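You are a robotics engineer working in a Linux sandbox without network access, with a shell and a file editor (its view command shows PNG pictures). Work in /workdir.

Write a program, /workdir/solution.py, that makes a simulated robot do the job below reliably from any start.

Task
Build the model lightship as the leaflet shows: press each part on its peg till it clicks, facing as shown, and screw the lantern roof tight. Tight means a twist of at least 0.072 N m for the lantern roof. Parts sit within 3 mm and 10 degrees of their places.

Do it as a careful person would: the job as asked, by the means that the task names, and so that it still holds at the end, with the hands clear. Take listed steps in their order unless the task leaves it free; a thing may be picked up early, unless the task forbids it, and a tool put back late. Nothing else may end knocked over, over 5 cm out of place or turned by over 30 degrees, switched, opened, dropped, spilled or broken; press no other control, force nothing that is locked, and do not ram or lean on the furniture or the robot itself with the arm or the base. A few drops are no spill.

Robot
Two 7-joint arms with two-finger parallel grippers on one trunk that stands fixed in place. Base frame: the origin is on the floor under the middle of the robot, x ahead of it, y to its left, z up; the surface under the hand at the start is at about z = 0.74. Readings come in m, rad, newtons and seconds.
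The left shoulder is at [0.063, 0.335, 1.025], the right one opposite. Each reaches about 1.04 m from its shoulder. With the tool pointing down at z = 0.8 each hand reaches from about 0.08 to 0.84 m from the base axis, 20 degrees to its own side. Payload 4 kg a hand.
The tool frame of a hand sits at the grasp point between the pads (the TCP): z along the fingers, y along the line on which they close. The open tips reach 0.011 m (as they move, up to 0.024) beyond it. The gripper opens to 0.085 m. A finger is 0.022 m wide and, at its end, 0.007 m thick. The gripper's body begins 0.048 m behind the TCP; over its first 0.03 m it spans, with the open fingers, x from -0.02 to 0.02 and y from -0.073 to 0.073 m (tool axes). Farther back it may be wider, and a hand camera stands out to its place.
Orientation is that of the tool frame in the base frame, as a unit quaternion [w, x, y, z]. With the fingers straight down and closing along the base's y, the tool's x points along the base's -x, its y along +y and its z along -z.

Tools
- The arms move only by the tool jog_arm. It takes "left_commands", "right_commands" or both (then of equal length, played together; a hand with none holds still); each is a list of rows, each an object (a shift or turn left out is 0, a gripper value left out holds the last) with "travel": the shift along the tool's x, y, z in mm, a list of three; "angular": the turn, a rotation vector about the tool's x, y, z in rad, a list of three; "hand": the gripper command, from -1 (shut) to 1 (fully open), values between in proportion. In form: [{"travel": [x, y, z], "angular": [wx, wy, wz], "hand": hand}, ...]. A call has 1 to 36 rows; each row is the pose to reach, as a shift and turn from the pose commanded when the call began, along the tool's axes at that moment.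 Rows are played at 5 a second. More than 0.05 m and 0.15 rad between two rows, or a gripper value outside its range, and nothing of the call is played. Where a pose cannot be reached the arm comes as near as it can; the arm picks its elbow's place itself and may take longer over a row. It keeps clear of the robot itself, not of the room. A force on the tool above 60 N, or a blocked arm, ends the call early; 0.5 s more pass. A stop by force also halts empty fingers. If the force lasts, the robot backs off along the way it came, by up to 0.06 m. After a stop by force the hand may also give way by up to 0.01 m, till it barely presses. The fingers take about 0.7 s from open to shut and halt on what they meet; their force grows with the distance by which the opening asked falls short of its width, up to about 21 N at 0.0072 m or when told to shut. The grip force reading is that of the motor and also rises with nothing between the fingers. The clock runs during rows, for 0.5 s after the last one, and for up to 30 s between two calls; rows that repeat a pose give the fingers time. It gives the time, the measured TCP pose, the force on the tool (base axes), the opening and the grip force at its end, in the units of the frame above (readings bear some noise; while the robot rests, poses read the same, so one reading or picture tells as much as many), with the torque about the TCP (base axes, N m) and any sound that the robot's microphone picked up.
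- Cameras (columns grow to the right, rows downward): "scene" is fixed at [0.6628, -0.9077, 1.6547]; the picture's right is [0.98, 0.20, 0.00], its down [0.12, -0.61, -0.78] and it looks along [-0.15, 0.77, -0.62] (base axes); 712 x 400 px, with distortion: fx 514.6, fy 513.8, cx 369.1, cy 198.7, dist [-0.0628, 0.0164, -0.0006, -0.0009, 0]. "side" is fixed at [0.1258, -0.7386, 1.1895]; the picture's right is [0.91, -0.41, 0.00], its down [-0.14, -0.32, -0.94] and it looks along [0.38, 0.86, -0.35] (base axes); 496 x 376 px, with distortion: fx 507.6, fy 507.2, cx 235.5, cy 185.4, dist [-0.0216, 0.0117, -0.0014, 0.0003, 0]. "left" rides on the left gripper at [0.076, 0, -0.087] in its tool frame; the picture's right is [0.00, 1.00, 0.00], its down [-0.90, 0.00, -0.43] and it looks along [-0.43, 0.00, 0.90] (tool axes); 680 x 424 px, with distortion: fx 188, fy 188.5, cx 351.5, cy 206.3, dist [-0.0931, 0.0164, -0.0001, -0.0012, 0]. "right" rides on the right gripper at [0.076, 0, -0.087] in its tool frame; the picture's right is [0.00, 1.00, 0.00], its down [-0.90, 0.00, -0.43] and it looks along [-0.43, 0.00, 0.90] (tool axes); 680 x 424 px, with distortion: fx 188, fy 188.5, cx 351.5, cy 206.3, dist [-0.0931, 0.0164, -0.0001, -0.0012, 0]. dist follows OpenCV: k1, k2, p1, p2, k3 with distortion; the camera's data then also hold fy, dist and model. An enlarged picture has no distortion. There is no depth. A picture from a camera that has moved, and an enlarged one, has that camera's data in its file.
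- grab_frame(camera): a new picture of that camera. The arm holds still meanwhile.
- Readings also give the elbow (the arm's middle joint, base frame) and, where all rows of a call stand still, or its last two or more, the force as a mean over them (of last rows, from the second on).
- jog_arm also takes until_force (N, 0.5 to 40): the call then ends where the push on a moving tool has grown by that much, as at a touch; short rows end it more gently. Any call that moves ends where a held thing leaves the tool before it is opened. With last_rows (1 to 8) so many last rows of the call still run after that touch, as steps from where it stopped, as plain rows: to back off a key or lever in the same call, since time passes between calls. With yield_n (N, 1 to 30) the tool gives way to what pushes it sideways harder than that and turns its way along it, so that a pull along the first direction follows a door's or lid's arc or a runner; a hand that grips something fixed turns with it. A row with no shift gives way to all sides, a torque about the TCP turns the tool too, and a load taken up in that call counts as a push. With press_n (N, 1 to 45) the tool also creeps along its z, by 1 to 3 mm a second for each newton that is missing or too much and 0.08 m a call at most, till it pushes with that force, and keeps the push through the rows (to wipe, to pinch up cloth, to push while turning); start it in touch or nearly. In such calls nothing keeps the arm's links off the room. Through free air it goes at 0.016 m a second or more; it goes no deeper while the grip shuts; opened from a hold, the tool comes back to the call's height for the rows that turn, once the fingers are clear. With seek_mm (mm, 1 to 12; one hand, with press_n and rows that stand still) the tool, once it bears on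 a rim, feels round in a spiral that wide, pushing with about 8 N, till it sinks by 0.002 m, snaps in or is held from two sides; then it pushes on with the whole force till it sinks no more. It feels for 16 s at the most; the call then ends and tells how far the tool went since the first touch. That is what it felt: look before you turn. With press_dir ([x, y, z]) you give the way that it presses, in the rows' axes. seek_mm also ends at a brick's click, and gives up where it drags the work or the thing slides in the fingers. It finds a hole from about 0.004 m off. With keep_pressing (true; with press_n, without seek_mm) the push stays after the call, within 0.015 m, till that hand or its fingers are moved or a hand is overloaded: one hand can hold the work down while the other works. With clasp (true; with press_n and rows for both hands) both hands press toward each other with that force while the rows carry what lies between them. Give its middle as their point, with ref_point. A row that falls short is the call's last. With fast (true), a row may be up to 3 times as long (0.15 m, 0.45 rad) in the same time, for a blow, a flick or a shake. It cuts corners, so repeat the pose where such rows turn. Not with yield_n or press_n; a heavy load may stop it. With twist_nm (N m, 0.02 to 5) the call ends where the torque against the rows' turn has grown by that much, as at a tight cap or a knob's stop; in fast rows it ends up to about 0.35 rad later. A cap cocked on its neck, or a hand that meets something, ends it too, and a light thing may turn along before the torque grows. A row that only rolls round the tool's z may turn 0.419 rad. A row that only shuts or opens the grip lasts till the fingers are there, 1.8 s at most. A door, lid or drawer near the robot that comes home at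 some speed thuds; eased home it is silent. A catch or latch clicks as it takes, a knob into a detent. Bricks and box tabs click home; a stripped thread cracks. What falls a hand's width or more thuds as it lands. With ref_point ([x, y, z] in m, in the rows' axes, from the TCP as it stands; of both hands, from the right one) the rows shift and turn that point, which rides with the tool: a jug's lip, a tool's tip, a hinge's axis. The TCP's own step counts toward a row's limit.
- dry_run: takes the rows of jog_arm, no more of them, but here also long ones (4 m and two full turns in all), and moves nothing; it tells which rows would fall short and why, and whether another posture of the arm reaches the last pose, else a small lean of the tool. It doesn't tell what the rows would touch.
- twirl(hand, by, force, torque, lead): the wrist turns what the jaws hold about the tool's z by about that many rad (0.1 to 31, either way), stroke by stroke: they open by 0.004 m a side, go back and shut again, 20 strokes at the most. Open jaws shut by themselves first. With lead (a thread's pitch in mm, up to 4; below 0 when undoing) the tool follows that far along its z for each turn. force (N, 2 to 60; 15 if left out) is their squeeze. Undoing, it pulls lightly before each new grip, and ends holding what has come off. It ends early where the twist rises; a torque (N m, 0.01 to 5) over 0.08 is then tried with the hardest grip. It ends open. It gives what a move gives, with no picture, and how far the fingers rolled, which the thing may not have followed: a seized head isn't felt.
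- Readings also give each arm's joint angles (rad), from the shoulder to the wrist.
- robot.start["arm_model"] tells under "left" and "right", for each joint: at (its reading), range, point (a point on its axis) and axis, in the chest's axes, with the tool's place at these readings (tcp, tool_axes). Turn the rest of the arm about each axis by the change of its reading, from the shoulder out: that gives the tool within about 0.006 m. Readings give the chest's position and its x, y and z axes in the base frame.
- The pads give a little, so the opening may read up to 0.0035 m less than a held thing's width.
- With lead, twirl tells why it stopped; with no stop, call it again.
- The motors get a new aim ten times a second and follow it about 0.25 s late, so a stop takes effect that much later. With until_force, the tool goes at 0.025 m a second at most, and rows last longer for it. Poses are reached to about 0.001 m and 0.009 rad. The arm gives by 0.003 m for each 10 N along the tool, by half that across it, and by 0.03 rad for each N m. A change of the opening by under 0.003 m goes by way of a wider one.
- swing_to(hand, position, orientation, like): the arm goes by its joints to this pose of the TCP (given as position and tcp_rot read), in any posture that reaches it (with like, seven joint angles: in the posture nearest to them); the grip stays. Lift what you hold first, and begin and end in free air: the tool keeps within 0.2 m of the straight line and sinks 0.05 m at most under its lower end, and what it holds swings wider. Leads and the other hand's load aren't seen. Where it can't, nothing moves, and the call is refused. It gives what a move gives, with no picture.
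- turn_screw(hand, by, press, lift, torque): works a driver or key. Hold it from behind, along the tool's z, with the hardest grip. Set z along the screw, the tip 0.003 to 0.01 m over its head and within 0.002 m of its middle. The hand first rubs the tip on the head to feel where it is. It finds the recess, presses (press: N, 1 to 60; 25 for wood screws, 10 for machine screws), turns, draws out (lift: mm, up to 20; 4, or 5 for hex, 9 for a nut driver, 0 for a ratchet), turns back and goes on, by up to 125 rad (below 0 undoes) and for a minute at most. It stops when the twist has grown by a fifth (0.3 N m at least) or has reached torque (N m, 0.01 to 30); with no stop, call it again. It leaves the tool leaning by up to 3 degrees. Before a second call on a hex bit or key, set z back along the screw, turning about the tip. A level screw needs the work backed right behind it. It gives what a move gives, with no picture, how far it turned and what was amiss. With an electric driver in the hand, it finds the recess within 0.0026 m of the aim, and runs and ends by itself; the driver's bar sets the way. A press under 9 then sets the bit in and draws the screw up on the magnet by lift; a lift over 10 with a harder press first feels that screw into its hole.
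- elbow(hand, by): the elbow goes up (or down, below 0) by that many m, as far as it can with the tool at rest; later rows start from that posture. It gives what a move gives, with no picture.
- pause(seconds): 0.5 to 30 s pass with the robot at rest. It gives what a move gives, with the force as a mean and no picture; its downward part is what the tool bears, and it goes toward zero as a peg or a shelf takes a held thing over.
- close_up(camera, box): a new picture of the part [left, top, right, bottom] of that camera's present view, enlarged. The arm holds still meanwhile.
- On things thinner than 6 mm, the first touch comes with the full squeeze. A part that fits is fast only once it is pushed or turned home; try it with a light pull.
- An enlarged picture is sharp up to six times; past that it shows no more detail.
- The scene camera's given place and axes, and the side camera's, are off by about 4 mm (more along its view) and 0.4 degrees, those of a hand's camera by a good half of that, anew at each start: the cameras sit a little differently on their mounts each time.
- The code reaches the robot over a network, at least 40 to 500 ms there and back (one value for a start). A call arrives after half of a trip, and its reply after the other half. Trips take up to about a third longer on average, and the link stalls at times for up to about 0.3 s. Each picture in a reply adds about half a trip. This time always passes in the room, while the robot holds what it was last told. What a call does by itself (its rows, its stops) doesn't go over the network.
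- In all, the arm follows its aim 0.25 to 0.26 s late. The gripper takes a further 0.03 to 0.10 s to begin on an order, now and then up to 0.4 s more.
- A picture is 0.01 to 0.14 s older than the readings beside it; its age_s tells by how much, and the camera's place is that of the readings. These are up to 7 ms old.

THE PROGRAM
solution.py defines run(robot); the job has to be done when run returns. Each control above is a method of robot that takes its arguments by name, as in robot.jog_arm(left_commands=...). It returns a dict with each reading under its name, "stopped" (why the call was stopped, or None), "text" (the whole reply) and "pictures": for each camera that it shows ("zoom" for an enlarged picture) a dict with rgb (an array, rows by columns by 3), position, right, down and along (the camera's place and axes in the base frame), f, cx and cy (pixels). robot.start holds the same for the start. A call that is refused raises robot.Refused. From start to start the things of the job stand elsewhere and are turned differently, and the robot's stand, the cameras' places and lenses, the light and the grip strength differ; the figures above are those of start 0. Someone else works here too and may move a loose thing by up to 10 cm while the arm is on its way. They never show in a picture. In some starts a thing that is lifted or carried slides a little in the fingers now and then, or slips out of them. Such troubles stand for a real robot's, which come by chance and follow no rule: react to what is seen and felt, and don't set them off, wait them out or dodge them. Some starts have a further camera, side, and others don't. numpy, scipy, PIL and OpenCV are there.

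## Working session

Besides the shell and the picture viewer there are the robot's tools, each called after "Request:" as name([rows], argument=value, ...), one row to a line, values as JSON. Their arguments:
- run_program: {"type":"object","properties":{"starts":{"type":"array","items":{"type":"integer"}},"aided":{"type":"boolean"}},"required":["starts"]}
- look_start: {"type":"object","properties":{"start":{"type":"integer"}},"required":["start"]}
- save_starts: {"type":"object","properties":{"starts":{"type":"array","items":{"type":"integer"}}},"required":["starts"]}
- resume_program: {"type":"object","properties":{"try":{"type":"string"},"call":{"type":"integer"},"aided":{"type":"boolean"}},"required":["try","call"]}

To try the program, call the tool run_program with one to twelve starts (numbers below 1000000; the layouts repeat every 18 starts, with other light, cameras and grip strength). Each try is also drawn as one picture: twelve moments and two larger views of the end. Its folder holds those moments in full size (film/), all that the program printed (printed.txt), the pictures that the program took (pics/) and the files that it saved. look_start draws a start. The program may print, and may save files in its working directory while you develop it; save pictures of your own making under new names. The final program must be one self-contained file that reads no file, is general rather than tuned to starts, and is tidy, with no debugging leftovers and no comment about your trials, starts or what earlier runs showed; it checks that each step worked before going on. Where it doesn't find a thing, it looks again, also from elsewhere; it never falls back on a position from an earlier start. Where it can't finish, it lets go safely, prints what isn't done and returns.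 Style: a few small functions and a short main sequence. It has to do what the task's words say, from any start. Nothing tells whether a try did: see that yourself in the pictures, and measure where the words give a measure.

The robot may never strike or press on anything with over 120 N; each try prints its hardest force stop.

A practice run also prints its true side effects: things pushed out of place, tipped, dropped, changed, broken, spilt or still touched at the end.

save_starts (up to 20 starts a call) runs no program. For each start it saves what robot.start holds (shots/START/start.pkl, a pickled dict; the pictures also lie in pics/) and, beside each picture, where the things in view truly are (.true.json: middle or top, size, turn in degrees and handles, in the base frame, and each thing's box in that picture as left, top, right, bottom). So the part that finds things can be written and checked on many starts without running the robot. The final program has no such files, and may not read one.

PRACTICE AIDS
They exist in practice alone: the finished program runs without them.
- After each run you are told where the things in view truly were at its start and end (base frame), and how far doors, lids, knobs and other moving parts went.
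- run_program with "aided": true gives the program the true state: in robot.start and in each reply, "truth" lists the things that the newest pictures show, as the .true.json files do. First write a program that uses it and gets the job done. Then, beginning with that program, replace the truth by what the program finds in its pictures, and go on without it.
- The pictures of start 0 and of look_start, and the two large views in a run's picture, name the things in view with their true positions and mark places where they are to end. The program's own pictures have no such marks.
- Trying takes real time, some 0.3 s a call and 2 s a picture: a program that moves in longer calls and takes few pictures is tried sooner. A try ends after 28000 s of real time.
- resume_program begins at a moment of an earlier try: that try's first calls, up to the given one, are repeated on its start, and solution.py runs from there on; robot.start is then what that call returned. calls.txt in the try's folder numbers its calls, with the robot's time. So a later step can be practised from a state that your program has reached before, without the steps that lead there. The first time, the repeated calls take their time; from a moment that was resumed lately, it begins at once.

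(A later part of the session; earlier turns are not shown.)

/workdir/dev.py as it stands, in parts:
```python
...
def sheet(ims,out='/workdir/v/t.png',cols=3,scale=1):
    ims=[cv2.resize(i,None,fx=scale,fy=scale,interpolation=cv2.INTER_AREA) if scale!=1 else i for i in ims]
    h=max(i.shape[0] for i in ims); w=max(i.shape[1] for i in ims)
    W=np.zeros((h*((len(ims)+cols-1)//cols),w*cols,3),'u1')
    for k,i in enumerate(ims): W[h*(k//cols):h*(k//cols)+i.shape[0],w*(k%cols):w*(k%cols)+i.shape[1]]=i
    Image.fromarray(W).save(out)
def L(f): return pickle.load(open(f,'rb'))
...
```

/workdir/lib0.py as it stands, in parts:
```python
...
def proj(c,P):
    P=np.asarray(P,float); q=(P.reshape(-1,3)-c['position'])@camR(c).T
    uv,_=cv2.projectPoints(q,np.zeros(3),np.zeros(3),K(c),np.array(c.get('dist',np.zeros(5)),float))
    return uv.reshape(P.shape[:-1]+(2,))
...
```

```bash
cd /workdir; cat pfit.py; cat fitparts.py; cat fithull.py; cat solution.py
```

```text
from dev import *
from scipy.spatial import cKDTree
def pfit(make,p,views,T,free=None,slack=np.array([.01,.01,.01,1e-4,1e-4,.5]),iters=6,reach0=1.5e-3,perview=0,covers=(),verbose=True,sig=1.0):
    p=dict(p); free=[k for k in p if k[0]!='_'] if free is None else free; p0=dict(p)
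    Ts=[T]*len(views)
    for it,reach in enumerate(np.geomspace(reach0,0.3e-3,iters)):
        sh=make(**p)
        if not perview:
            T=fit(views,sh,T,slack,reach,covers,rounds=4); Ts=[T]*len(views)
        else: Ts=[fit([v],sh,t,slack,reach,covers,rounds=4) for v,t in zip(views,Ts)]
        M=[]
        for v,t in zip(views,Ts):
            pts,px,nn=seen_edges(v,sh,t,covers,1500)
            if len(pts)==0: M.append(None); continue
            sc=v.scale(np.median(pts,0)); r=max(reach*sc,2)
            off,cl=edge_offsets(v,px,nn,r); w=cl/(1+(off/(0.45*r))**2)**2
            q=apply(inverse(v.camera),pts)
            pushes=(np.c_[nn,-np.einsum('ij,ij->i',nn,q[:,:2]/q[:,2:])]*v.f/q[:,2:]/sc)@v.camera[:3,:3].T
            M.append((px,nn,off/sc*1e3,w,sc,levers(pts,pushes,t[:3,3])))
        cols=[]
        for k in free:
            s2=make(**{**p,k:p[k]+0.1}); col=[]
            for v,t,m in zip(views,Ts,M):
                if m is None: continue
                _,px2,n2=seen_edges(v,s2,t,(),9000)
                d,i=cKDTree(px2).query(m[0],k=4)
                dots=np.einsum('ikj,ij->ik',n2[i],m[1]); dist=np.einsum('ikj,ikj->ik',px2[i]-m[0][:,None],n2[i])*np.sign(dots)/m[4]*1e3/0.1
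                cost=np.abs(dist)*0.3+d/m[4]*1e3+(np.abs(dots)<0.97)*100; b=cost.argmin(1); x=dist[np.arange(len(b)),b]
                col.append(np.where(np.abs(x)<2,x,0))
            cols.append(np.concatenate(col))
        M=[m for m in M if m is not None]
        Jp=np.vstack([m[5] for m in M])*np.minimum(slack,0.01)*1e3
        if perview:
            from scipy.linalg import block_diag
            Jp=block_diag(*[m[5]*np.minimum(slack,0.01)*1e3 for m in M])
        J=np.c_[np.array(cols).T,Jp]; w=np.concatenate([m[3] for m in M]); r=np.concatenate([m[2] for m in M])
        H=J.T*w@J/0.16+np.diag([1/sig**2]*len(free)+[1]*Jp.shape[1]); g=J.T@(w*r)/0.16
        g[:len(free)]-=np.array([p[k]-p0[k] for k in free])/sig**2*0.3
        d=np.linalg.solve(H,g)
        for k,x in zip(free,d): p[k]+=float(np.clip(x,-1.5,1.5))
    sh=make(**p)
    Ts=[fit([v],sh,t,slack,0.4e-3,covers,rounds=4) for v,t in zip(views,Ts)] if perview else [fit(views,sh,T,slack,0.5e-3,covers,rounds=4)]*len(views)
    if verbose: print({k:round(v,2) for k,v in p.items()},'\n   pose',Ts[0][:3,3]*1000,np.degrees(yaw_of(Ts[0])).round(2),'support',[round(float(support([v],sh,t,covers)),2) for v,t in zip(views,Ts)])
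    return p,sh,Ts
def sweep0(view,shape,T,radius,res=0.0004):
    mid=apply(T,shape.middle); k=min(1,1/(res*view.scale(mid)))
    tone=cv2.GaussianBlur(cv2.resize(view.tone,None,fx=k,fy=k,interpolation=cv2.INTER_AREA),(0,0),0.6)
    gx,gy=cv2.Sobel(tone,-1,1,0,scale=1/8),cv2.Sobel(tone,-1,0,1,scale=1/8)
    xx,yy,xy=(gx*gx).sum(2),(gy*gy).sum(2),(gx*gy).sum(2)
    F=cv2.GaussianBlur(np.dstack([xx-yy,2*xy])/(xx+yy+0.015**2)[...,None],(0,0),0.8)
    R=int(radius*view.scale(mid)*k)+1; F=np.pad(F,((R+1,R+1),(R+1,R+1),(0,0)))
    _,px,n=seen_edges(view,shape,T,(),200); S=0
    for (u,v),(a,b) in zip(np.round((px+.5)*k-.5).astype(int),n):
        S=S+F[v+1:v+2*R+2,u+1:u+2*R+2]@np.array([a*a-b*b,2*a*b],'f4')
    v,u=np.unravel_index(S.argmax(),S.shape)
    new=view.on_plane(view.pixels(mid)+(np.array([u,v])-R)/k,mid[2])
    return nudged(T,np.r_[new-mid,0,0,0])
from pfit import *
truth=json.load(open('shots/0/pics/000_scene.true.json'))['things'][1:]+[dict(name='buoy',centre=[0.4098,-0.1968,0.75],yaw=0)]
M0R=pose(np.array([-2.7,-1.9,-5.7])*1e-3)
def views(i):
    t=truth[i]; n=t['name'].replace(' ','_')
    return [View(L(f),M0L if t['centre'][1]>0.1 else M0R) for f in sorted(glob.glob(f'runs/005_start0/{n}{i}_?.pkl'))],upright([*t['centre'][:2],0.74],np.radians(t['yaw']))
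P={}
P[1]=(lambda r0,z0,r,z1,r1,h,rh:Shape(lathe('y',(r0,0),(r,z0),(r,z1),(r1,h)),lathe('k',(rh,h-1),(rh,h+.02))),dict(r0=5,z0=3.5,r=7.5,z1=15,r1=5,h=19,rh=2.1))
P[15]=(lambda r,z0,r1,z1,r2,h:Shape(lathe('y',(r,0),(r,z0),(r1,z1)),lathe('k',(r2,z1-1),(r2,h))),dict(r=9,z0=10,r1=3,z1=26,r2=2.6,h=30))
P[13]=(lambda r,z0,r1,z1,r2,h:Shape(lathe('y',(r,0),(r,z0),(r1,z1)),lathe('k',(r1,z1),(r2,h))),dict(r=14.8,z0=8,r1=4,z1=18,r2=3,h=24))
P[2]=(lambda r,ri,h:Shape(lathe('glass',(r,0),(r,h)),lathe('glass',(ri,h-.1),(ri,h))),dict(r=12.2,ri=10.8,h=26))
P[2]=(lambda r,rr,h,a0,_ro:Shape(lathe('glass',(_ro,0),(_ro,h)),*[lathe('w',(rr,0),(rr,h),at=(r*np.cos(a+a0/12),r*np.sin(a+a0/12),0),sides=8) for a in np.arange(12)*np.pi/6]),dict(r=12.1,rr=0.5,h=26,a0=0,_ro=12.2))
P[10]=(lambda r0,r,z0,ri,h:Shape(lathe('y',(r0,0),(r,h)),lathe('k',(r+.02,z0),(r+.02,h-.3)),lathe('k',(ri,h-1),(ri,h+.02))),dict(r0=9.5,r=9,z0=34,ri=7.5,h=42))
P[12]=(lambda r0,r1,z1,za,zb,rp,zp,rr,h:Shape(lathe('r',(r0,0),(r1,z1)),lathe('w',(r0+(r1-r0)*za/z1+.05,za),(r0+(r1-r0)*zb/z1+.05,zb)),lathe('g',(rp,z1),(rp,zp)),lathe('g',(rr,zp),(rr,h))),dict(r0=15,r1=10,z1=66,za=24,zb=44,rp=4.5,zp=72,rr=1.9,h=107))
P[14]=(lambda r0,z0,r1,za,zb,rl,r2,h:Shape(lathe('r',(r0,0),(r0,z0)),lathe('w',(r1,z0),(r2,h)),lathe('g',(rl,za),(rl,zb))),dict(r0=7,z0=18,r1=3,za=78,zb=84,rl=5.5,r2=2,h=108))
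def head(rs,zs,zc,x0,r0,x1,r1,x2,r2,x3,r3): return Shape(lathe('w',(rs,0),(rs,zs)),lathe('w',(r0,x0),(r1,x1),(r2,x2),(r2-1,x3-1),axis='x',at=(0,0,zc)),lathe('w',(2*r2-r3,2*x2-x3),(r3,x3),axis='x',at=(0,0,zc)))
P[7]=(head,dict(rs=6.5,zs=22,zc=26,x0=-6.5,r0=3,x1=-3,r1=5.5,x2=1.5,r2=6.2,x3=7.5,r3=8))
P[8]=P[7]
P[11]=(lambda rs,zs,zc,x0,r0,x1,r1,x2,r2,x3,r3:Shape(lathe('w',(rs,0),(rs,zs)),lathe('w',(r0,-x0),(r1,-x1),(r2,-x2),axis='x',at=(0,0,zc)),lathe('w',(r2,-x2),(r3,-x3),axis='x',at=(0,0,zc))),dict(rs=6.5,zs=22,zc=26,x0=-6.5,r0=3,x1=-3,r1=5.5,x2=6,r2=6,x3=12.5,r3=9))
P[9]=(lambda a,b,A,B,h:Shape(block('b',a,b,0,h-1,corner=2),block('w',A,B,h-2,h,corner=1)),dict(a=24,b=32,A=26.5,B=34.5,h=23))
P[4]=(lambda a,b,z,zc,r,w,rd,re,ye,yi:Shape(block('b',a,b,0,z,corner=3),lathe('k',(r-1,-w),(r,-w+1),(r,w-1),(r-1,w),axis='y',at=(0,0,zc)),lathe('k',(rd,-ye+1),(rd,ye-1),axis='y',at=(0,0,zc)),lathe('k',(2*rd-re,2*yi-ye),(re,ye),axis='y',at=(0,0,zc)),lathe('k',(2*rd-re,ye-2*yi),(re,-ye),axis='y',at=(0,0,zc))),dict(a=16,b=24,z=10,zc=14.5,r=6,w=2.5,rd=3,re=5,ye=12,yi=8))
def boat(L,y1,y2,y3,y4,z,f,fy,h,tx,ty):
    o=[(s*x,y) for s in (1,-1) for x,y in ((L,y1),(L*.85,y2),(L*.55,y3),(L*.2,y4))]
    return Shape(slab('o',([(x*f/22,y*fy/8) for x,y in o],0),(o,z),([(x*tx/22,y*ty/8) for x,y in o],h)))
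P[5]=(boat,dict(L=22.5,y1=1.5,y2=4.7,y3=7,y4=8,z=12,f=18,fy=5.5,h=15,tx=18,ty=2.5)); P[6]=P[5]
P[3]=(lambda a,b,z,A,B,h,x1,s1,h1,x2,r2,h2,x3,a3,b3,h3:Shape(block('w',a,b,0,z,corner=3),block('g',A,B,z,h,corner=3),block('p',s1,s1,h,h1,at=(x1,0),bevel=.6),lathe('p',(r2,h),(r2,h2-.8),(r2-.7,h2),at=(x2,0,0)),block('p',a3,b3,h,h3,at=(x3,0),bevel=.6)),dict(a=84,b=40,z=21,A=83,B=39,h=22,x1=-29,s1=5,h1=28,x2=-4,r2=4,h2=30,x3=24,a3=7,b3=11,h3=28))
ims=[]
for i in map(int,sys.argv[1:]):
    V,T=views(i); print(truth[i]['name'],truth[i]['centre'],truth[i]['yaw'])
    if i==14: T[2,3]=0.746
    sh=P[i][0](**P[i][1]); T=sweep0(V[0],sh,T,0.007) if i in (11,) else T; T=fit(V,sh,T,np.array([.002,.002,.003,1e-4,1e-4,.05]),2e-3)
    p,sh,Ts=pfit(*P[i],V,T,sig=2,verbose=False)
    p,sh,Ts=pfit(P[i][0],p,V,Ts[0],sig=2,perview=1,slack=np.array([.0003,.0003,.0001,1e-4,1e-4,.005]),reach0=1e-3)
    row=[draw(v,[(sh,t)])[:,110:570] for v,t in zip(V,Ts)]; ims+=(row+[row[0]*0]*5)[:5]
sheet(ims,cols=5,scale=0.55)
from pfit import *
X=[-188,-183,-170,-150,-110,-50,20,70,110,145,172,190]; Y=[5.5,16,28.5,36.3,41,42.5,42.3,39,32.5,23,11.5,1.5]
def make(**p):
    o=[(p[f'x{i}'] if i in (0,1,2,11) else X[i],p[f'y{i}']) for i in range(12)]; D=p['_D']
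    a=np.array(o+[(x,-y) for x,y in o[::-1]]); e=np.roll(a,-1,0)-a; n=np.c_[e[:,1],-e[:,0]]/np.linalg.norm(e,axis=1)[:,None]; m=np.roll(n,1,0)
    inner=(a+p['rim']*(n+m)/(1+(n*m).sum(1))[:,None])[:12]
    def rp(r,h,x,y=0,z=D): return lathe('p',(r,z),(r,z+h-.8),(r-.7,z+h),at=(x,y,0),sides=16)
    return Shape(slab('r',([(x*.95,y*.85) for x,y in o],12),(o,D-.1)),slab('d',(inner,D-2),(inner,D)),
      rp(p['rm'],p['hm'],p['xa']),rp(p['rm'],p['hm'],p['xf']),rp(p['rt'],p['ht'],p['xt']),
      block('p',p['la'],p['wa'],D,D+p['ha'],at=(p['_xd'],0),bevel=.7),block('p',p['lw'],p['ww'],D,D+p['hw'],at=(p['xw'],0),bevel=.7),
      *[block('p',p['lb'],p['wb'],D,D+p['hb'],at=(p['xb'],s*p['yb']),bevel=.7) for s in (1,-1)],
      *[block('p',p['lv'],p['lv'],D,D+p['hv'],at=(p['xv'],s*p['yv']),bevel=.7) for s in (1,-1)])
p=dict(x0=-188,x1=-183,x2=-170,x11=190,**{f'y{i}':y for i,y in enumerate(Y)},_D=50,rim=1.5,rm=3,hm=12,xa=-169,xf=111,rt=5.7,ht=10,xt=25,la=30,wa=10,ha=8,_xd=-56,lw=5,ww=10,hw=6,xw=147,lb=14,wb=4,hb=6,xb=-128,yb=20,lv=4.5,hv=7,xv=72,yv=20)
V=[View(L(f'runs/004_start0/z{i}.pkl'),M0L) for i in range(4)]
D=L('runs/007_start0/data.pkl'); V+=[View(D[i][2],M0L) for i in (0,1,2,4,6,8,9)]
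D=L('runs/006_start0/data.pkl'); V+=[View(D[i][2],M0L) for i in (4,)]
T=upright((0.554,0.11,0.7395),np.radians(-87.75))
p,sh,Ts=pfit(make,p,V,T,iters=4,verbose=False,slack=np.array([.002,.002,.001,1e-4,1e-4,.05]))
p,sh,Ts=pfit(make,p,V,Ts[0],iters=4,perview=1,reach0=.7e-3,slack=np.array([.0002,.0002,.0001,1e-4,1e-4,.001]))
sheet([draw(V[i],[(sh,Ts[i])]) for i in (0,1,3,7)],'v/t2.png',cols=2)
import numpy as np, pickle, time
from scipy.spatial.transform import Rotation as Rot
from PIL import Image

def quat_R(q): return Rot.from_quat([q[1],q[2],q[3],q[0]]).as_matrix()
def R_quat(R):
    q=Rot.from_matrix(R).as_quat(); return [float(q[3]),float(q[0]),float(q[1]),float(q[2])]
DOWN=np.diag([-1.,1,-1])
def Rz(a): return Rot.from_euler('z',a).as_matrix()
def Ry(a): return Rot.from_euler('y',a).as_matrix()
def Rx(a): return Rot.from_euler('x',a).as_matrix()
class Arm:
    def __init__(s,robot,side):
        s.r=robot; s.side=side; s.last=robot.start
        s.p=np.array(robot.start[side+'_position']); s.R=quat_R(robot.start[side+'_tcp_rot'])
    def go(s,p=None,R=None,hand=None,step=0.045,astep=0.14,hold=0,**kw):
        p=s.p if p is None else np.array(p,float); R=s.R if R is None else R
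        d=s.R.T@(p-s.p); w=Rot.from_matrix(s.R.T@R).as_rotvec()
        n=int(max(1,np.ceil(np.linalg.norm(d)/step),np.ceil(np.linalg.norm(w)/astep)))
        rows=[{'travel':(d*1000*k/n).tolist(),'angular':(w*k/n).tolist()} for k in list(range(1,n+1))+[n]*hold]
        if hand is not None:
            for r in rows: r['hand']=hand
        out=s.r.jog_arm(**{s.side+'_commands':rows},**kw)
        s.last=out
        if out['stopped']:
            print('STOP',out['stopped'])
            s.p=np.array(out[s.side+'_position']); s.R=quat_R(out[s.side+'_tcp_rot'])
        else: s.p=p; s.R=R
        return out
def save(name,pic):
    pickle.dump(pic,open(name+'.pkl','wb')); Image.fromarray(pic['rgb']).save(name+'.png')
import cv2
def camR(c): return np.array([c['right'],c['down'],c['along']],float)
def K(c): return np.array([[c['f'],0,c['cx']],[0,c.get('fy',c['f']),c['cy']],[0,0,1.]])
def proj(c,P):
    P=np.asarray(P,float); q=(P.reshape(-1,3)-c['position'])@camR(c).T
    uv,_=cv2.projectPoints(q,np.zeros(3),np.zeros(3),K(c),np.array(c.get('dist',np.zeros(5)),float))
    return uv.reshape(P.shape[:-1]+(2,))
def ray(c,uv):
    uv=np.asarray(uv,float)
    n=cv2.undistortPointsIter(uv.reshape(-1,1,2),K(c),np.array(c.get('dist',np.zeros(5)),float),None,None,(3,50,1e-9)).reshape(-1,2)
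    d=np.c_[n,np.ones(len(n))]@camR(c)
    return (d/np.linalg.norm(d,axis=1,keepdims=True)).reshape(uv.shape[:-1]+(3,))
def onz(c,uv,z):
    d=ray(c,uv); return c['position']+d*((z-c['position'][2])/d[...,2])[...,None]
def tri(obs):
    A=np.zeros((3,3)); b=np.zeros(3)
    for c,uv in obs:
        d=ray(c,uv); M=np.eye(3)-np.outer(d,d); A+=M; b+=M@c['position']
    return np.linalg.solve(A,b)
def zoom(robot,side,cam,P,half):
    """close-up round 3D point(s)"""
    P=np.asarray(P,float)
    u,v=cam['right'],cam['down']
    uv=proj(cam,np.array([P+half*a*u+half*b*v for a in(-1,1) for b in(-1,1)]))
    box=[int(max(0,uv[:,0].min())),int(max(0,uv[:,1].min())),int(min(679,uv[:,0].max()+1)),int(min(423,uv[:,1].max()+1))]
    return robot.close_up(camera=side,box=box)['pictures']['zoom']
def tool(psi,tilt=0.): return Rz(psi-np.pi)@DOWN@Ry(tilt)
class Arm2(Arm):
    psi=np.pi; tilt=0.
    def to(s,p=None,psi=None,tilt=None,hand=None,step=0.045,astep=0.14,hold=0,**kw):
        p=s.p if p is None else np.array(p,float); psi=s.psi if psi is None else psi; tilt=s.tilt if tilt is None else tilt
        n=int(max(1,np.ceil(np.linalg.norm(p-s.p)/step),np.ceil(np.hypot(psi-s.psi,tilt-s.tilt)/astep)))
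        if n+hold>36 or abs(psi-s.psi)>3.0:
            s.to((p+s.p)/2,(psi+s.psi)/2,(tilt+s.tilt)/2,hand,step,astep); return s.to(p,psi,tilt,hand,step,astep,hold,**kw)
        rows=[]
        for k in list(range(1,n+1))+[n]*hold:
            f=k/n; R=tool(s.psi+f*(psi-s.psi),s.tilt+f*(tilt-s.tilt))
            rows.append({'travel':(s.R.T@(p-s.p)*1000*f).tolist(),'angular':Rot.from_matrix(s.R.T@R).as_rotvec().tolist()})
            if hand is not None: rows[-1]['hand']=hand
        out=s.r.jog_arm(**{s.side+'_commands':rows},**kw); s.last=out
        s.p,s.psi,s.tilt,s.R=p,psi,tilt,tool(psi,tilt)
        if out['stopped']:
            print('STOP',out['stopped']); s.p=np.array(out[s.side+'_position'])
        return out
def rd(out,side): return {k:v for k,v in out.items() if k.startswith(side) or k=='t'}
CAM=np.array([0.076,0,-0.087])
def home(robot,a,p):
    sg=1 if a.side=='left' else -1
    o=robot.swing_to(hand=a.side,position=list(p),orientation=R_quat(tool(0.)),like=[0.2*sg*sg,0.2,0.15,1.6,0,1.35,0])
    a.p=np.array(o[a.side+'_position']); a.psi=0.; a.tilt=0.; a.R=tool(0.); a.last=o
    return o
def fakecam(a):
    R=a.R
    return dict(position=a.p+R@CAM,right=R@[0,1,0],down=R@[-.902,0,-.4317],along=R@[-.4317,0,.902],f=188.,fy=188.5,cx=351.5,cy=206.3,dist=[-0.0931,0.0164,-0.0001,-0.0012,0])
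def run(robot):
    t0=time.time()
    A={'right':Arm2(robot,'right'),'left':Arm2(robot,'left')}
    hull=robot.start['truth'][0]; H=np.array(hull['centre']); H[2]=0.79
    data=[]
    def shot(a,P,half,tag):
        z=zoom(robot,a.side,fakecam(a),P,half)
        data.append((tag,a.side,z,rd(a.last,a.side),a.p.copy(),a.psi,a.tilt,rd(robot.pause(seconds=0.5),a.side)))
    for s,y in (('right',-0.36),('left',0.28)):
        o=home(robot,A[s],[0.40,y,1.06]); print(o['t'],o[s+'_joint angles'],o[s+'_position'],o[s+'_elbow'],time.time()-t0)
    a=A['left']
    P=H+[0,0.12,0]
    for psi,tilt,dx,dy,z in [(0,0,-.06,0,.87),(0,0,0,0,.87),(0,0,-.11,0,.87),(0,0,-.06,.07,.87),(0,0,-.06,-.07,.87),(0,0,-.06,0,.95),(1.2,0,0,-.05,.87),(2.2,0,0.03,-.04,.87),(-1.2,0,0,.05,.87),(-2.4,0,0.03,.04,.87),(0,0.35,-.04,0,.86),(0,-0.35,-.04,0,.88),(0,0,-.06,0,.87)]:
        a.to([P[0]+dx,P[1]+dy,z],psi,tilt,hold=1); shot(a,P,0.06,'cal')
    p0=a.p.copy()
    for d in [(.5,0,0),(1,0,0),(2,0,0),(1.5,0,0),(1,0,0),(0,0,0),(0,.5,0),(0,1,0),(0,2,0),(0,1.5,0),(0,0,0),(0,0,-5),(0,0,-10),(0,0,-20),(0,0,0)]:
        a.to(p0+np.array(d)*1e-3,hold=1); shot(a,P,0.06,'step')
    pickle.dump(data,open('data.pkl','wb'))
    print(time.time()-t0)
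```

View /workdir/start0/pics/000_scene.png

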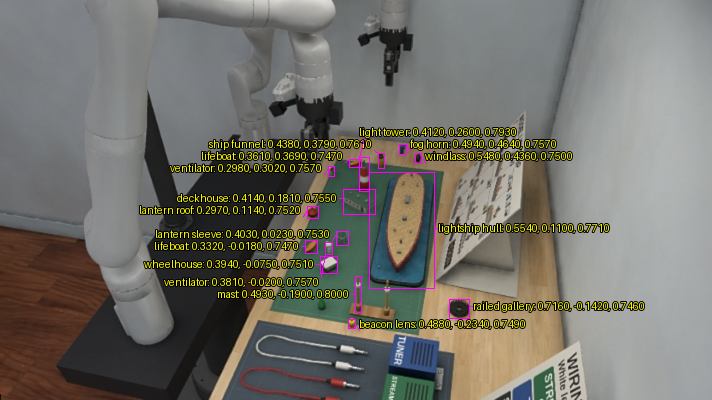

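```bash
cd /workdir; python -c "
from dev import *
D=L('runs/006_start0/data.pkl')
for i,d in enumerate(D): print(i,d[0],d[1],d[4],d[5],d[6],d[2]['f'],d[2]['rgb'].shape)
sheet([d[2]['rgb'] for d in D[:9]],cols=3)
import json
for t in json.load(open('shots/0/pics/000_scene.true.json'))['things']: print(t)
"; cat runs/006_start0/calls.txt | head -20
```

```text
0 survey left [0.3  0.34 1.06] 0.0 0.0 570.4 (423, 680, 3)
1 survey left [0.47 0.34 1.06] 0.0 0.0 570.4 (423, 680, 3)
2 survey left [0.64 0.34 1.06] 0.0 0.0 570.4 (423, 680, 3)
3 survey left [0.3  0.09 1.06] 0.0 0.0 570.4 (423, 680, 3)
4 survey left [0.47 0.09 1.06] 0.0 0.0 570.4 (423, 680, 3)
5 survey left [0.64 0.09 1.06] 0.0 0.0 570.4 (423, 680, 3)
6 leaf left [ 0.514 -0.03   0.95 ] -1.5707963267948966 0 168.4 (423, 680, 3)
7 survey right [ 0.3  -0.2   1.06] 0.0 0.0 570.4 (423, 680, 3)
8 survey right [ 0.47 -0.2   1.06] 0.0 0.0 570.4 (423, 680, 3)
9 survey right [ 0.64 -0.2   1.06] 0.0 0.0 570.4 (423, 680, 3)
{'name': 'lightship hull', 'centre': [0.554, 0.11, 0.771], 'size': [0.42, 0.135, 0.062], 'yaw': -88.0, 'tilt': 0, 'foot_top_z': [0.74, 0.802], 'box': [369, 172, 434, 288]}
{'name': 'railed gallery', 'centre': [0.716, -0.142, 0.746], 'size': [0.046, 0.046, 0.012], 'yaw': -119.0, 'tilt': 0, 'foot_top_z': [0.74, 0.752], 'box': [449, 299, 469, 318]}
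{'name': 'beacon lens', 'centre': [0.488, -0.234, 0.749], 'size': [0.015, 0.015, 0.019], 'yaw': -159.0, 'tilt': 0, 'foot_top_z': [0.74, 0.759], 'box': [348, 319, 355, 328]}
{'name': 'lantern sleeve', 'centre': [0.403, 0.023, 0.753], 'size': [0.025, 0.025, 0.026], 'yaw': -96.0, 'tilt': 0, 'foot_top_z': [0.74, 0.766], 'box': [336, 231, 348, 245]}
{'name': 'deckhouse', 'centre': [0.414, 0.181, 0.755], 'size': [0.084, 0.04, 0.03], 'yaw': -28.0, 'tilt': 0, 'foot_top_z': [0.74, 0.77], 'box': [343, 189, 375, 214]}
{'name': 'windlass', 'centre': [0.548, 0.436, 0.75], 'size': [0.016, 0.024, 0.02], 'yaw': -2.0, 'tilt': 0, 'foot_top_z': [0.74, 0.761], 'box': [415, 153, 421, 163]}
{'name': 'lifeboat', 'centre': [0.332, -0.018, 0.747], 'size': [0.045, 0.016, 0.015], 'yaw': 72.0, 'tilt': 0, 'foot_top_z': [0.74, 0.755], 'box': [305, 240, 317, 253]}
{'name': 'lifeboat', 'centre': [0.361, 0.369, 0.747], 'size': [0.045, 0.016, 0.015], 'yaw': 50.0, 'tilt': 0, 'foot_top_z': [0.74, 0.755], 'box': [349, 159, 361, 167]}
{'name': 'ventilator', 'centre': [0.298, 0.302, 0.757], 'size': [0.014, 0.016, 0.034], 'yaw': -33.0, 'tilt': 0, 'foot_top_z': [0.74, 0.774], 'box': [328, 166, 334, 176]}
{'name': 'ventilator', 'centre': [0.381, -0.02, 0.757], 'size': [0.014, 0.016, 0.034], 'yaw': -178.0, 'tilt': 0, 'foot_top_z': [0.74, 0.774], 'box': [325, 242, 332, 254]}
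{'name': 'wheelhouse', 'centre': [0.394, -0.075, 0.751], 'size': [0.026, 0.034, 0.022], 'yaw': -42.0, 'tilt': 0, 'foot_top_z': [0.74, 0.762], 'box': [320, 256, 337, 273]}
{'name': 'ship funnel', 'centre': [0.438, 0.379, 0.761], 'size': [0.019, 0.019, 0.042], 'yaw': -124.0, 'tilt': 0, 'foot_top_z': [0.74, 0.782], 'box': [378, 153, 384, 168]}
{'name': 'fog horn', 'centre': [0.494, 0.464, 0.757], 'size': [0.019, 0.018, 0.035], 'yaw': -177.0, 'tilt': 0, 'foot_top_z': [0.74, 0.775], 'box': [399, 144, 406, 154]}
{'name': 'light tower', 'centre': [0.412, 0.26, 0.793], 'size': [0.03, 0.03, 0.107], 'yaw': -27.0, 'tilt': 0, 'foot_top_z': [0.74, 0.847], 'box': [359, 157, 369, 191]}
{'name': 'lantern roof', 'centre': [0.297, 0.114, 0.752], 'size': [0.03, 0.03, 0.024], 'yaw': 37.0, 'tilt': 0, 'foot_top_z': [0.74, 0.764], 'box': [307, 206, 318, 218]}
{'name': 'mast', 'centre': [0.493, -0.19, 0.8], 'size': [0.014, 0.014, 0.108], 'yaw': -90.0, 'tilt': 0, 'foot_top_z': [0.746, 0.854], 'box': [355, 276, 361, 312]}
1 3.0 s jog_arm
2 6.0 s jog_arm
3 9.0 s jog_arm
4 12.0 s jog_arm
5 13.1 s jog_arm
6 13.2 s close_up
7 14.9 s jog_arm
8 15.0 s close_up
9 16.6 s jog_arm
10 16.6 s close_up
11 19.4 s jog_arm
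12 19.5 s close_up
13 21.1 s jog_arm
14 21.1 s close_up
15 22.9 s jog_arm
16 23.0 s close_up
17 26.0 s jog_arm
18 26.0 s close_up
19 29.8 s jog_arm
20 31.4 s jog_arm
```

View /workdir/v/t.png

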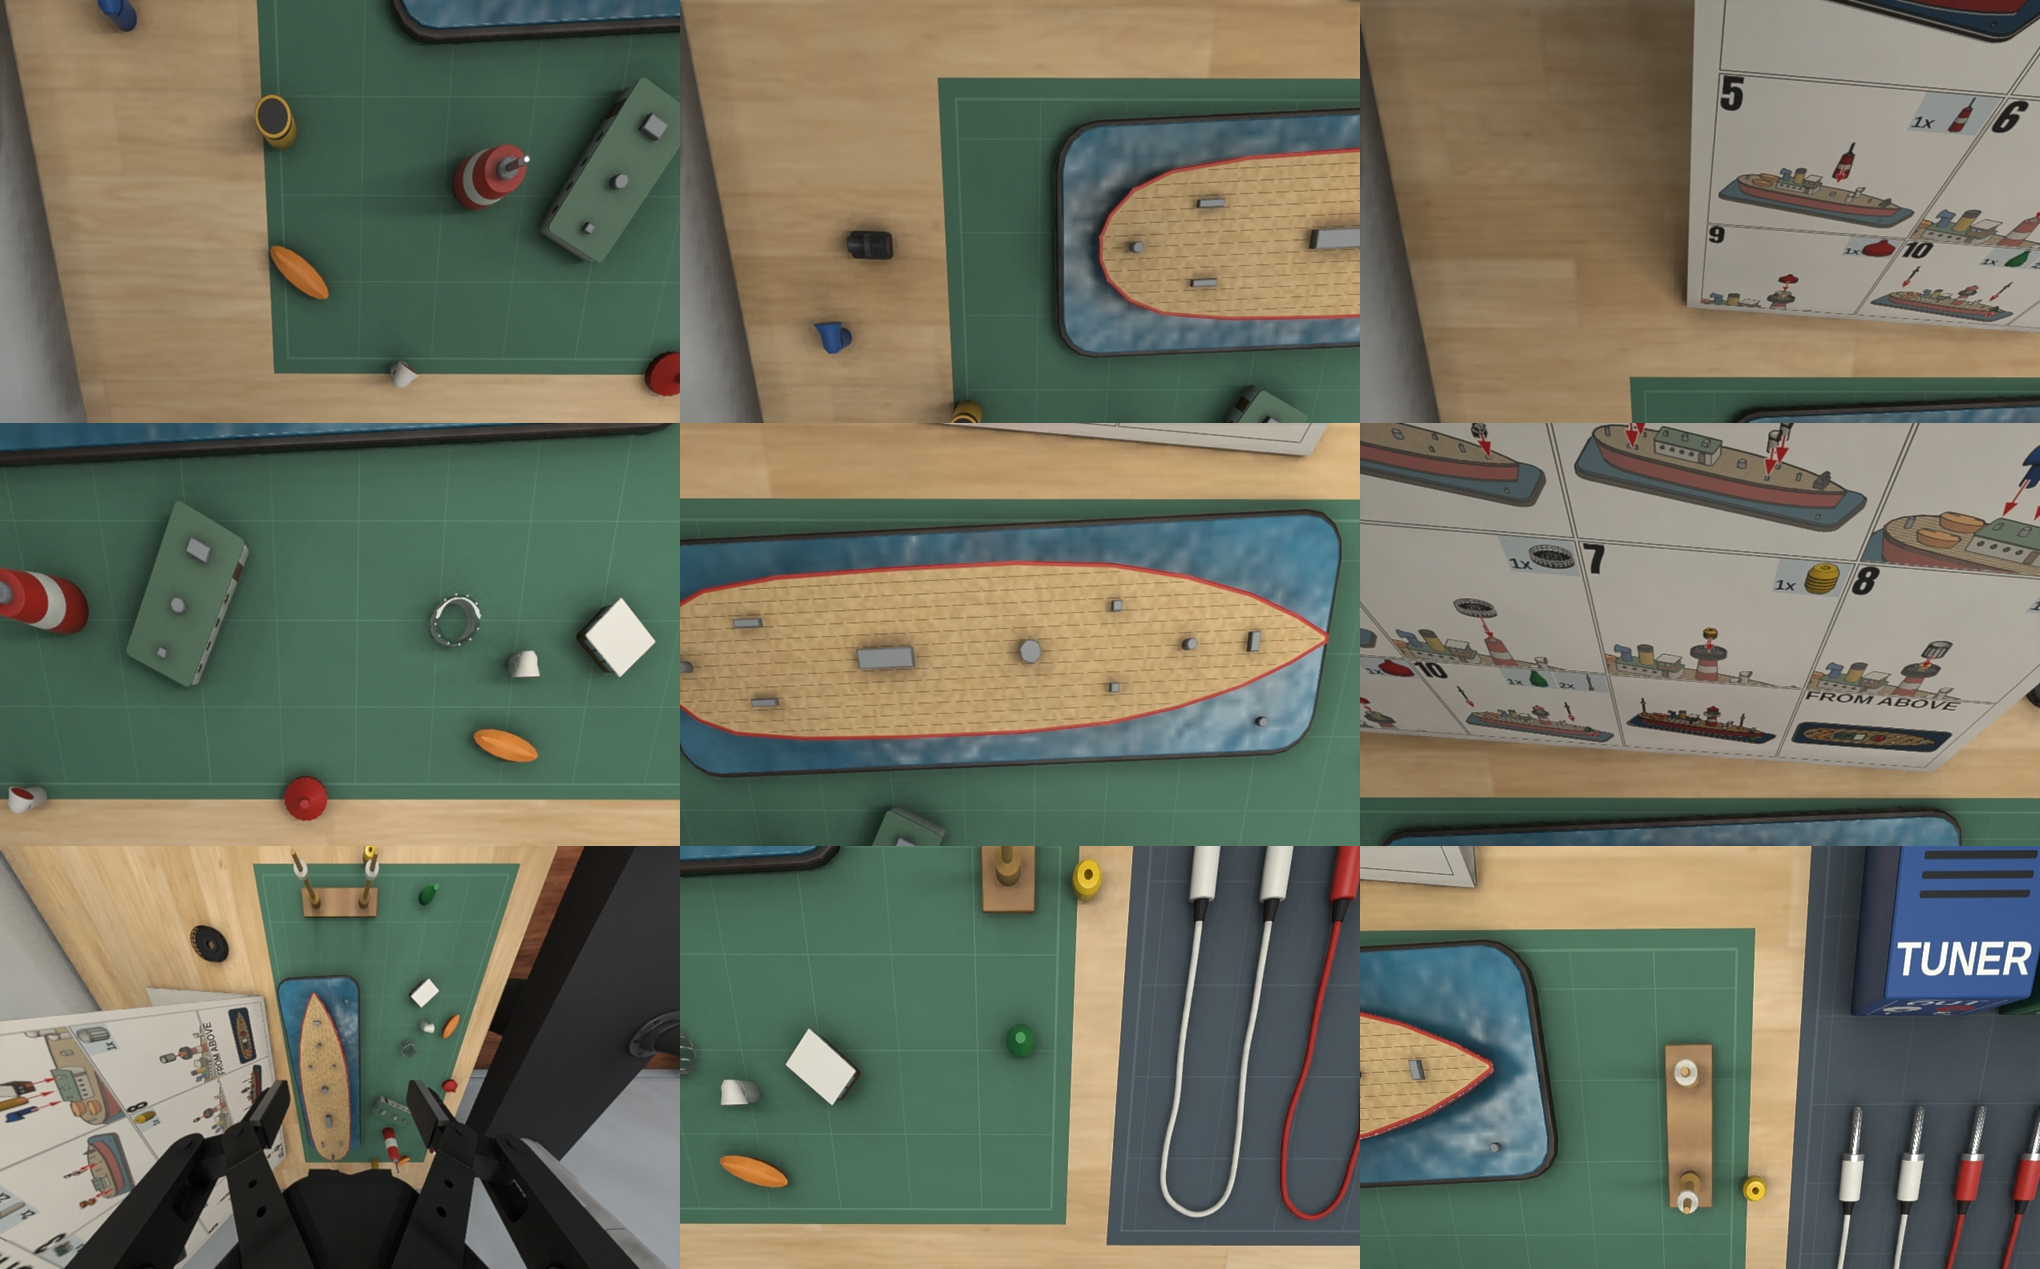

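```bash
cd /workdir; cat > lay.py <<'E'
from dev import *
import lib0
ims=[]
for s in range(18):
    st=L(f'shots/{s}/start.pkl'); th={}
    for f in glob.glob(f'shots/{s}/pics/*.true.json'):
        for t in json.load(open(f))['things']: th[(t['name'],tuple(t['centre']))]=t
    th=list(th.values())
    m=[t for t in th if t['name']=='mast'][0]['centre']
    c=st['pictures']['scene']
    xs=np.arange(-0.32,0.5,0.002); ys=np.arange(0.82,-0.25,-0.002)
    X,Y=np.meshgrid(xs+m[0],ys+m[1])
    uv=lib0.proj(c,np.stack([X,Y,0*X+0.74],-1)).astype('f4')
    im=cv2.remap(c['rgb'],uv[...,0],uv[...,1],cv2.INTER_LINEAR)
    for t in th:
        cv2.circle(im,(int((t['centre'][0]-m[0]+0.32)/0.002),int((0.82-t['centre'][1]+m[1])/0.002)),3,(255,0,255),-1)
    cv2.putText(im,str(s),(5,25),0,0.9,(255,255,0),2)
    ims.append(im)
    print(s,len(th),m,set(t['foot_top_z'][0] for t in th),st['chest position'], np.array(st['arm_model']['left'][1]['point']) if isinstance(st['arm_model']['left'],list) else st['arm_model']['left'].keys(), list(st['pictures']))
sheet(ims,cols=6,scale=0.8)
print(st['arm_model']['left']); print([k for k in st])
E
python lay.py
```

```text
0 16 [0.493, -0.19, 0.8] {0.74, 0.746} [-0.0, 0.0, 1.0249] dict_keys(['at', 'range', 'point', 'axis', 'slides', 'tcp', 'tool_axes']) ['scene', 'right', 'left', 'side']
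1 16 [0.443, -0.24, 0.8] {0.74, 0.746} [-0.0, 0.0, 1.0248] dict_keys(['at', 'range', 'point', 'axis', 'slides', 'tcp', 'tool_axes']) ['scene', 'right', 'left', 'side']
2 16 [0.443, -0.24, 0.8] {0.74, 0.746} [-0.0, 0.0001, 1.0249] dict_keys(['at', 'range', 'point', 'axis', 'slides', 'tcp', 'tool_axes']) ['scene', 'right', 'left', 'side']
3 16 [0.643, -0.24, 0.8] {0.74, 0.746} [-0.0, -0.0001, 1.0249] dict_keys(['at', 'range', 'point', 'axis', 'slides', 'tcp', 'tool_axes']) ['scene', 'right', 'left', 'side']
4 16 [0.493, -0.19, 0.8] {0.74, 0.746} [0.0002, 0.0, 1.0247] dict_keys(['at', 'range', 'point', 'axis', 'slides', 'tcp', 'tool_axes']) ['scene', 'right', 'left', 'side']
5 16 [0.543, -0.24, 0.8] {0.74, 0.746} [-0.0001, 0.0, 1.0248] dict_keys(['at', 'range', 'point', 'axis', 'slides', 'tcp', 'tool_axes']) ['scene', 'right', 'left', 'side']
6 16 [0.643, -0.24, 0.8] {0.74, 0.746} [-0.0001, -0.0001, 1.0248] dict_keys(['at', 'range', 'point', 'axis', 'slides', 'tcp', 'tool_axes']) ['scene', 'right', 'left', 'side']
7 16 [0.543, -0.24, 0.8] {0.74, 0.746} [-0.0, 0.0001, 1.0248] dict_keys(['at', 'range', 'point', 'axis', 'slides', 'tcp', 'tool_axes']) ['scene', 'right', 'left', 'side']
8 16 [0.493, -0.24, 0.8] {0.74, 0.746} [0.0001, 0.0, 1.0248] dict_keys(['at', 'range', 'point', 'axis', 'slides', 'tcp', 'tool_axes']) ['scene', 'right', 'left', 'side']
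9 16 [0.543, -0.24, 0.8] {0.74, 0.746} [-0.0001, -0.0001, 1.0249] dict_keys(['at', 'range', 'point', 'axis', 'slides', 'tcp', 'tool_axes']) ['scene', 'right', 'left', 'side']
10 16 [0.443, -0.19, 0.8] {0.74, 0.746} [0.0, -0.0, 1.0248] dict_keys(['at', 'range', 'point', 'axis', 'slides', 'tcp', 'tool_axes']) ['scene', 'right', 'left', 'side']
11 16 [0.443, -0.24, 0.8] {0.74, 0.746} [0.0001, -0.0001, 1.0248] dict_keys(['at', 'range', 'point', 'axis', 'slides', 'tcp', 'tool_axes']) ['scene', 'right', 'left', 'side']
12 16 [0.443, -0.19, 0.8] {0.74, 0.746} [0.0001, -0.0001, 1.0247] dict_keys(['at', 'range', 'point', 'axis', 'slides', 'tcp', 'tool_axes']) ['scene', 'right', 'left', 'side']
13 16 [0.543, -0.19, 0.8] {0.74, 0.746} [-0.0001, -0.0002, 1.0246] dict_keys(['at', 'range', 'point', 'axis', 'slides', 'tcp', 'tool_axes']) ['scene', 'right', 'left', 'side']
14 16 [0.443, -0.14, 0.8] {0.74, 0.746} [-0.0, -0.0, 1.0249] dict_keys(['at', 'range', 'point', 'axis', 'slides', 'tcp', 'tool_axes']) ['scene', 'right', 'left', 'side']
15 16 [0.493, -0.19, 0.8] {0.74, 0.746} [0.0, -0.0002, 1.0248] dict_keys(['at', 'range', 'point', 'axis', 'slides', 'tcp', 'tool_axes']) ['scene', 'right', 'left', 'side']
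16 16 [0.543, -0.24, 0.8] {0.74, 0.746} [0.0002, 0.0, 1.0247] dict_keys(['at', 'range', 'point', 'axis', 'slides', 'tcp', 'tool_axes']) ['scene', 'right', 'left', 'side']
17 16 [0.493, -0.19, 0.8] {0.74, 0.746} [0.0001, 0.0, 1.0248] dict_keys(['at', 'range', 'point', 'axis', 'slides', 'tcp', 'tool_axes']) ['scene', 'right', 'left', 'side']
{'at': [-0.0843, 0.31084, -0.69796, 1.51198, 0.20106, 1.3919, 2.51554], 'range': [[-3.05433, 3.05433], [-2.19911, 2.19911], [-3.05433, 3.05433], [0.03491, 2.53073], [-3.05433, 3.05433], [-2.04204, 2.04204], [-3.05433, 3.05433]], 'point': [[0.06, 0.33, -0.1284], [0.0595, 0.3354, 0.0], [0.1231, 0.3471, 0.2003], [0.1838, 0.3473, 0.4019], [0.3465, 0.222, 0.366], [0.4309, 0.1608, 0.3472], [0.4308, 0.1607, 0.1797]], 'axis': [[0.0, 0.0, -1.0], [-0.0842, 0.9964, 0.0], [0.3047, 0.0258, 0.9521], [0.5451, 0.815, -0.1965], [0.7976, -0.5764, -0.178], [0.5857, 0.8105, 0.0], [0.0, 0.0, -1.0]], 'slides': [False, False, False, False, False, False, False], 'tcp': [0.4308, 0.1607, 0.0377], 'tool_axes': [[-1.0, -0.0003, 0.0], [-0.0003, 1.0, 0.0], [0.0, 0.0, -1.0]]}
['stopped', 'text', 't', 'left_position', 'left_tcp_rot', 'left_wrist_force', 'left_moment', 'left_opening', 'left_finger_force', 'left_joint angles', 'left_elbow', 'right_position', 'right_tcp_rot', 'right_wrist_force', 'right_moment', 'right_opening', 'right_finger_force', 'right_joint angles', 'right_elbow', 'chest position', 'chest axes', 'pictures', 'arm_model']
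```

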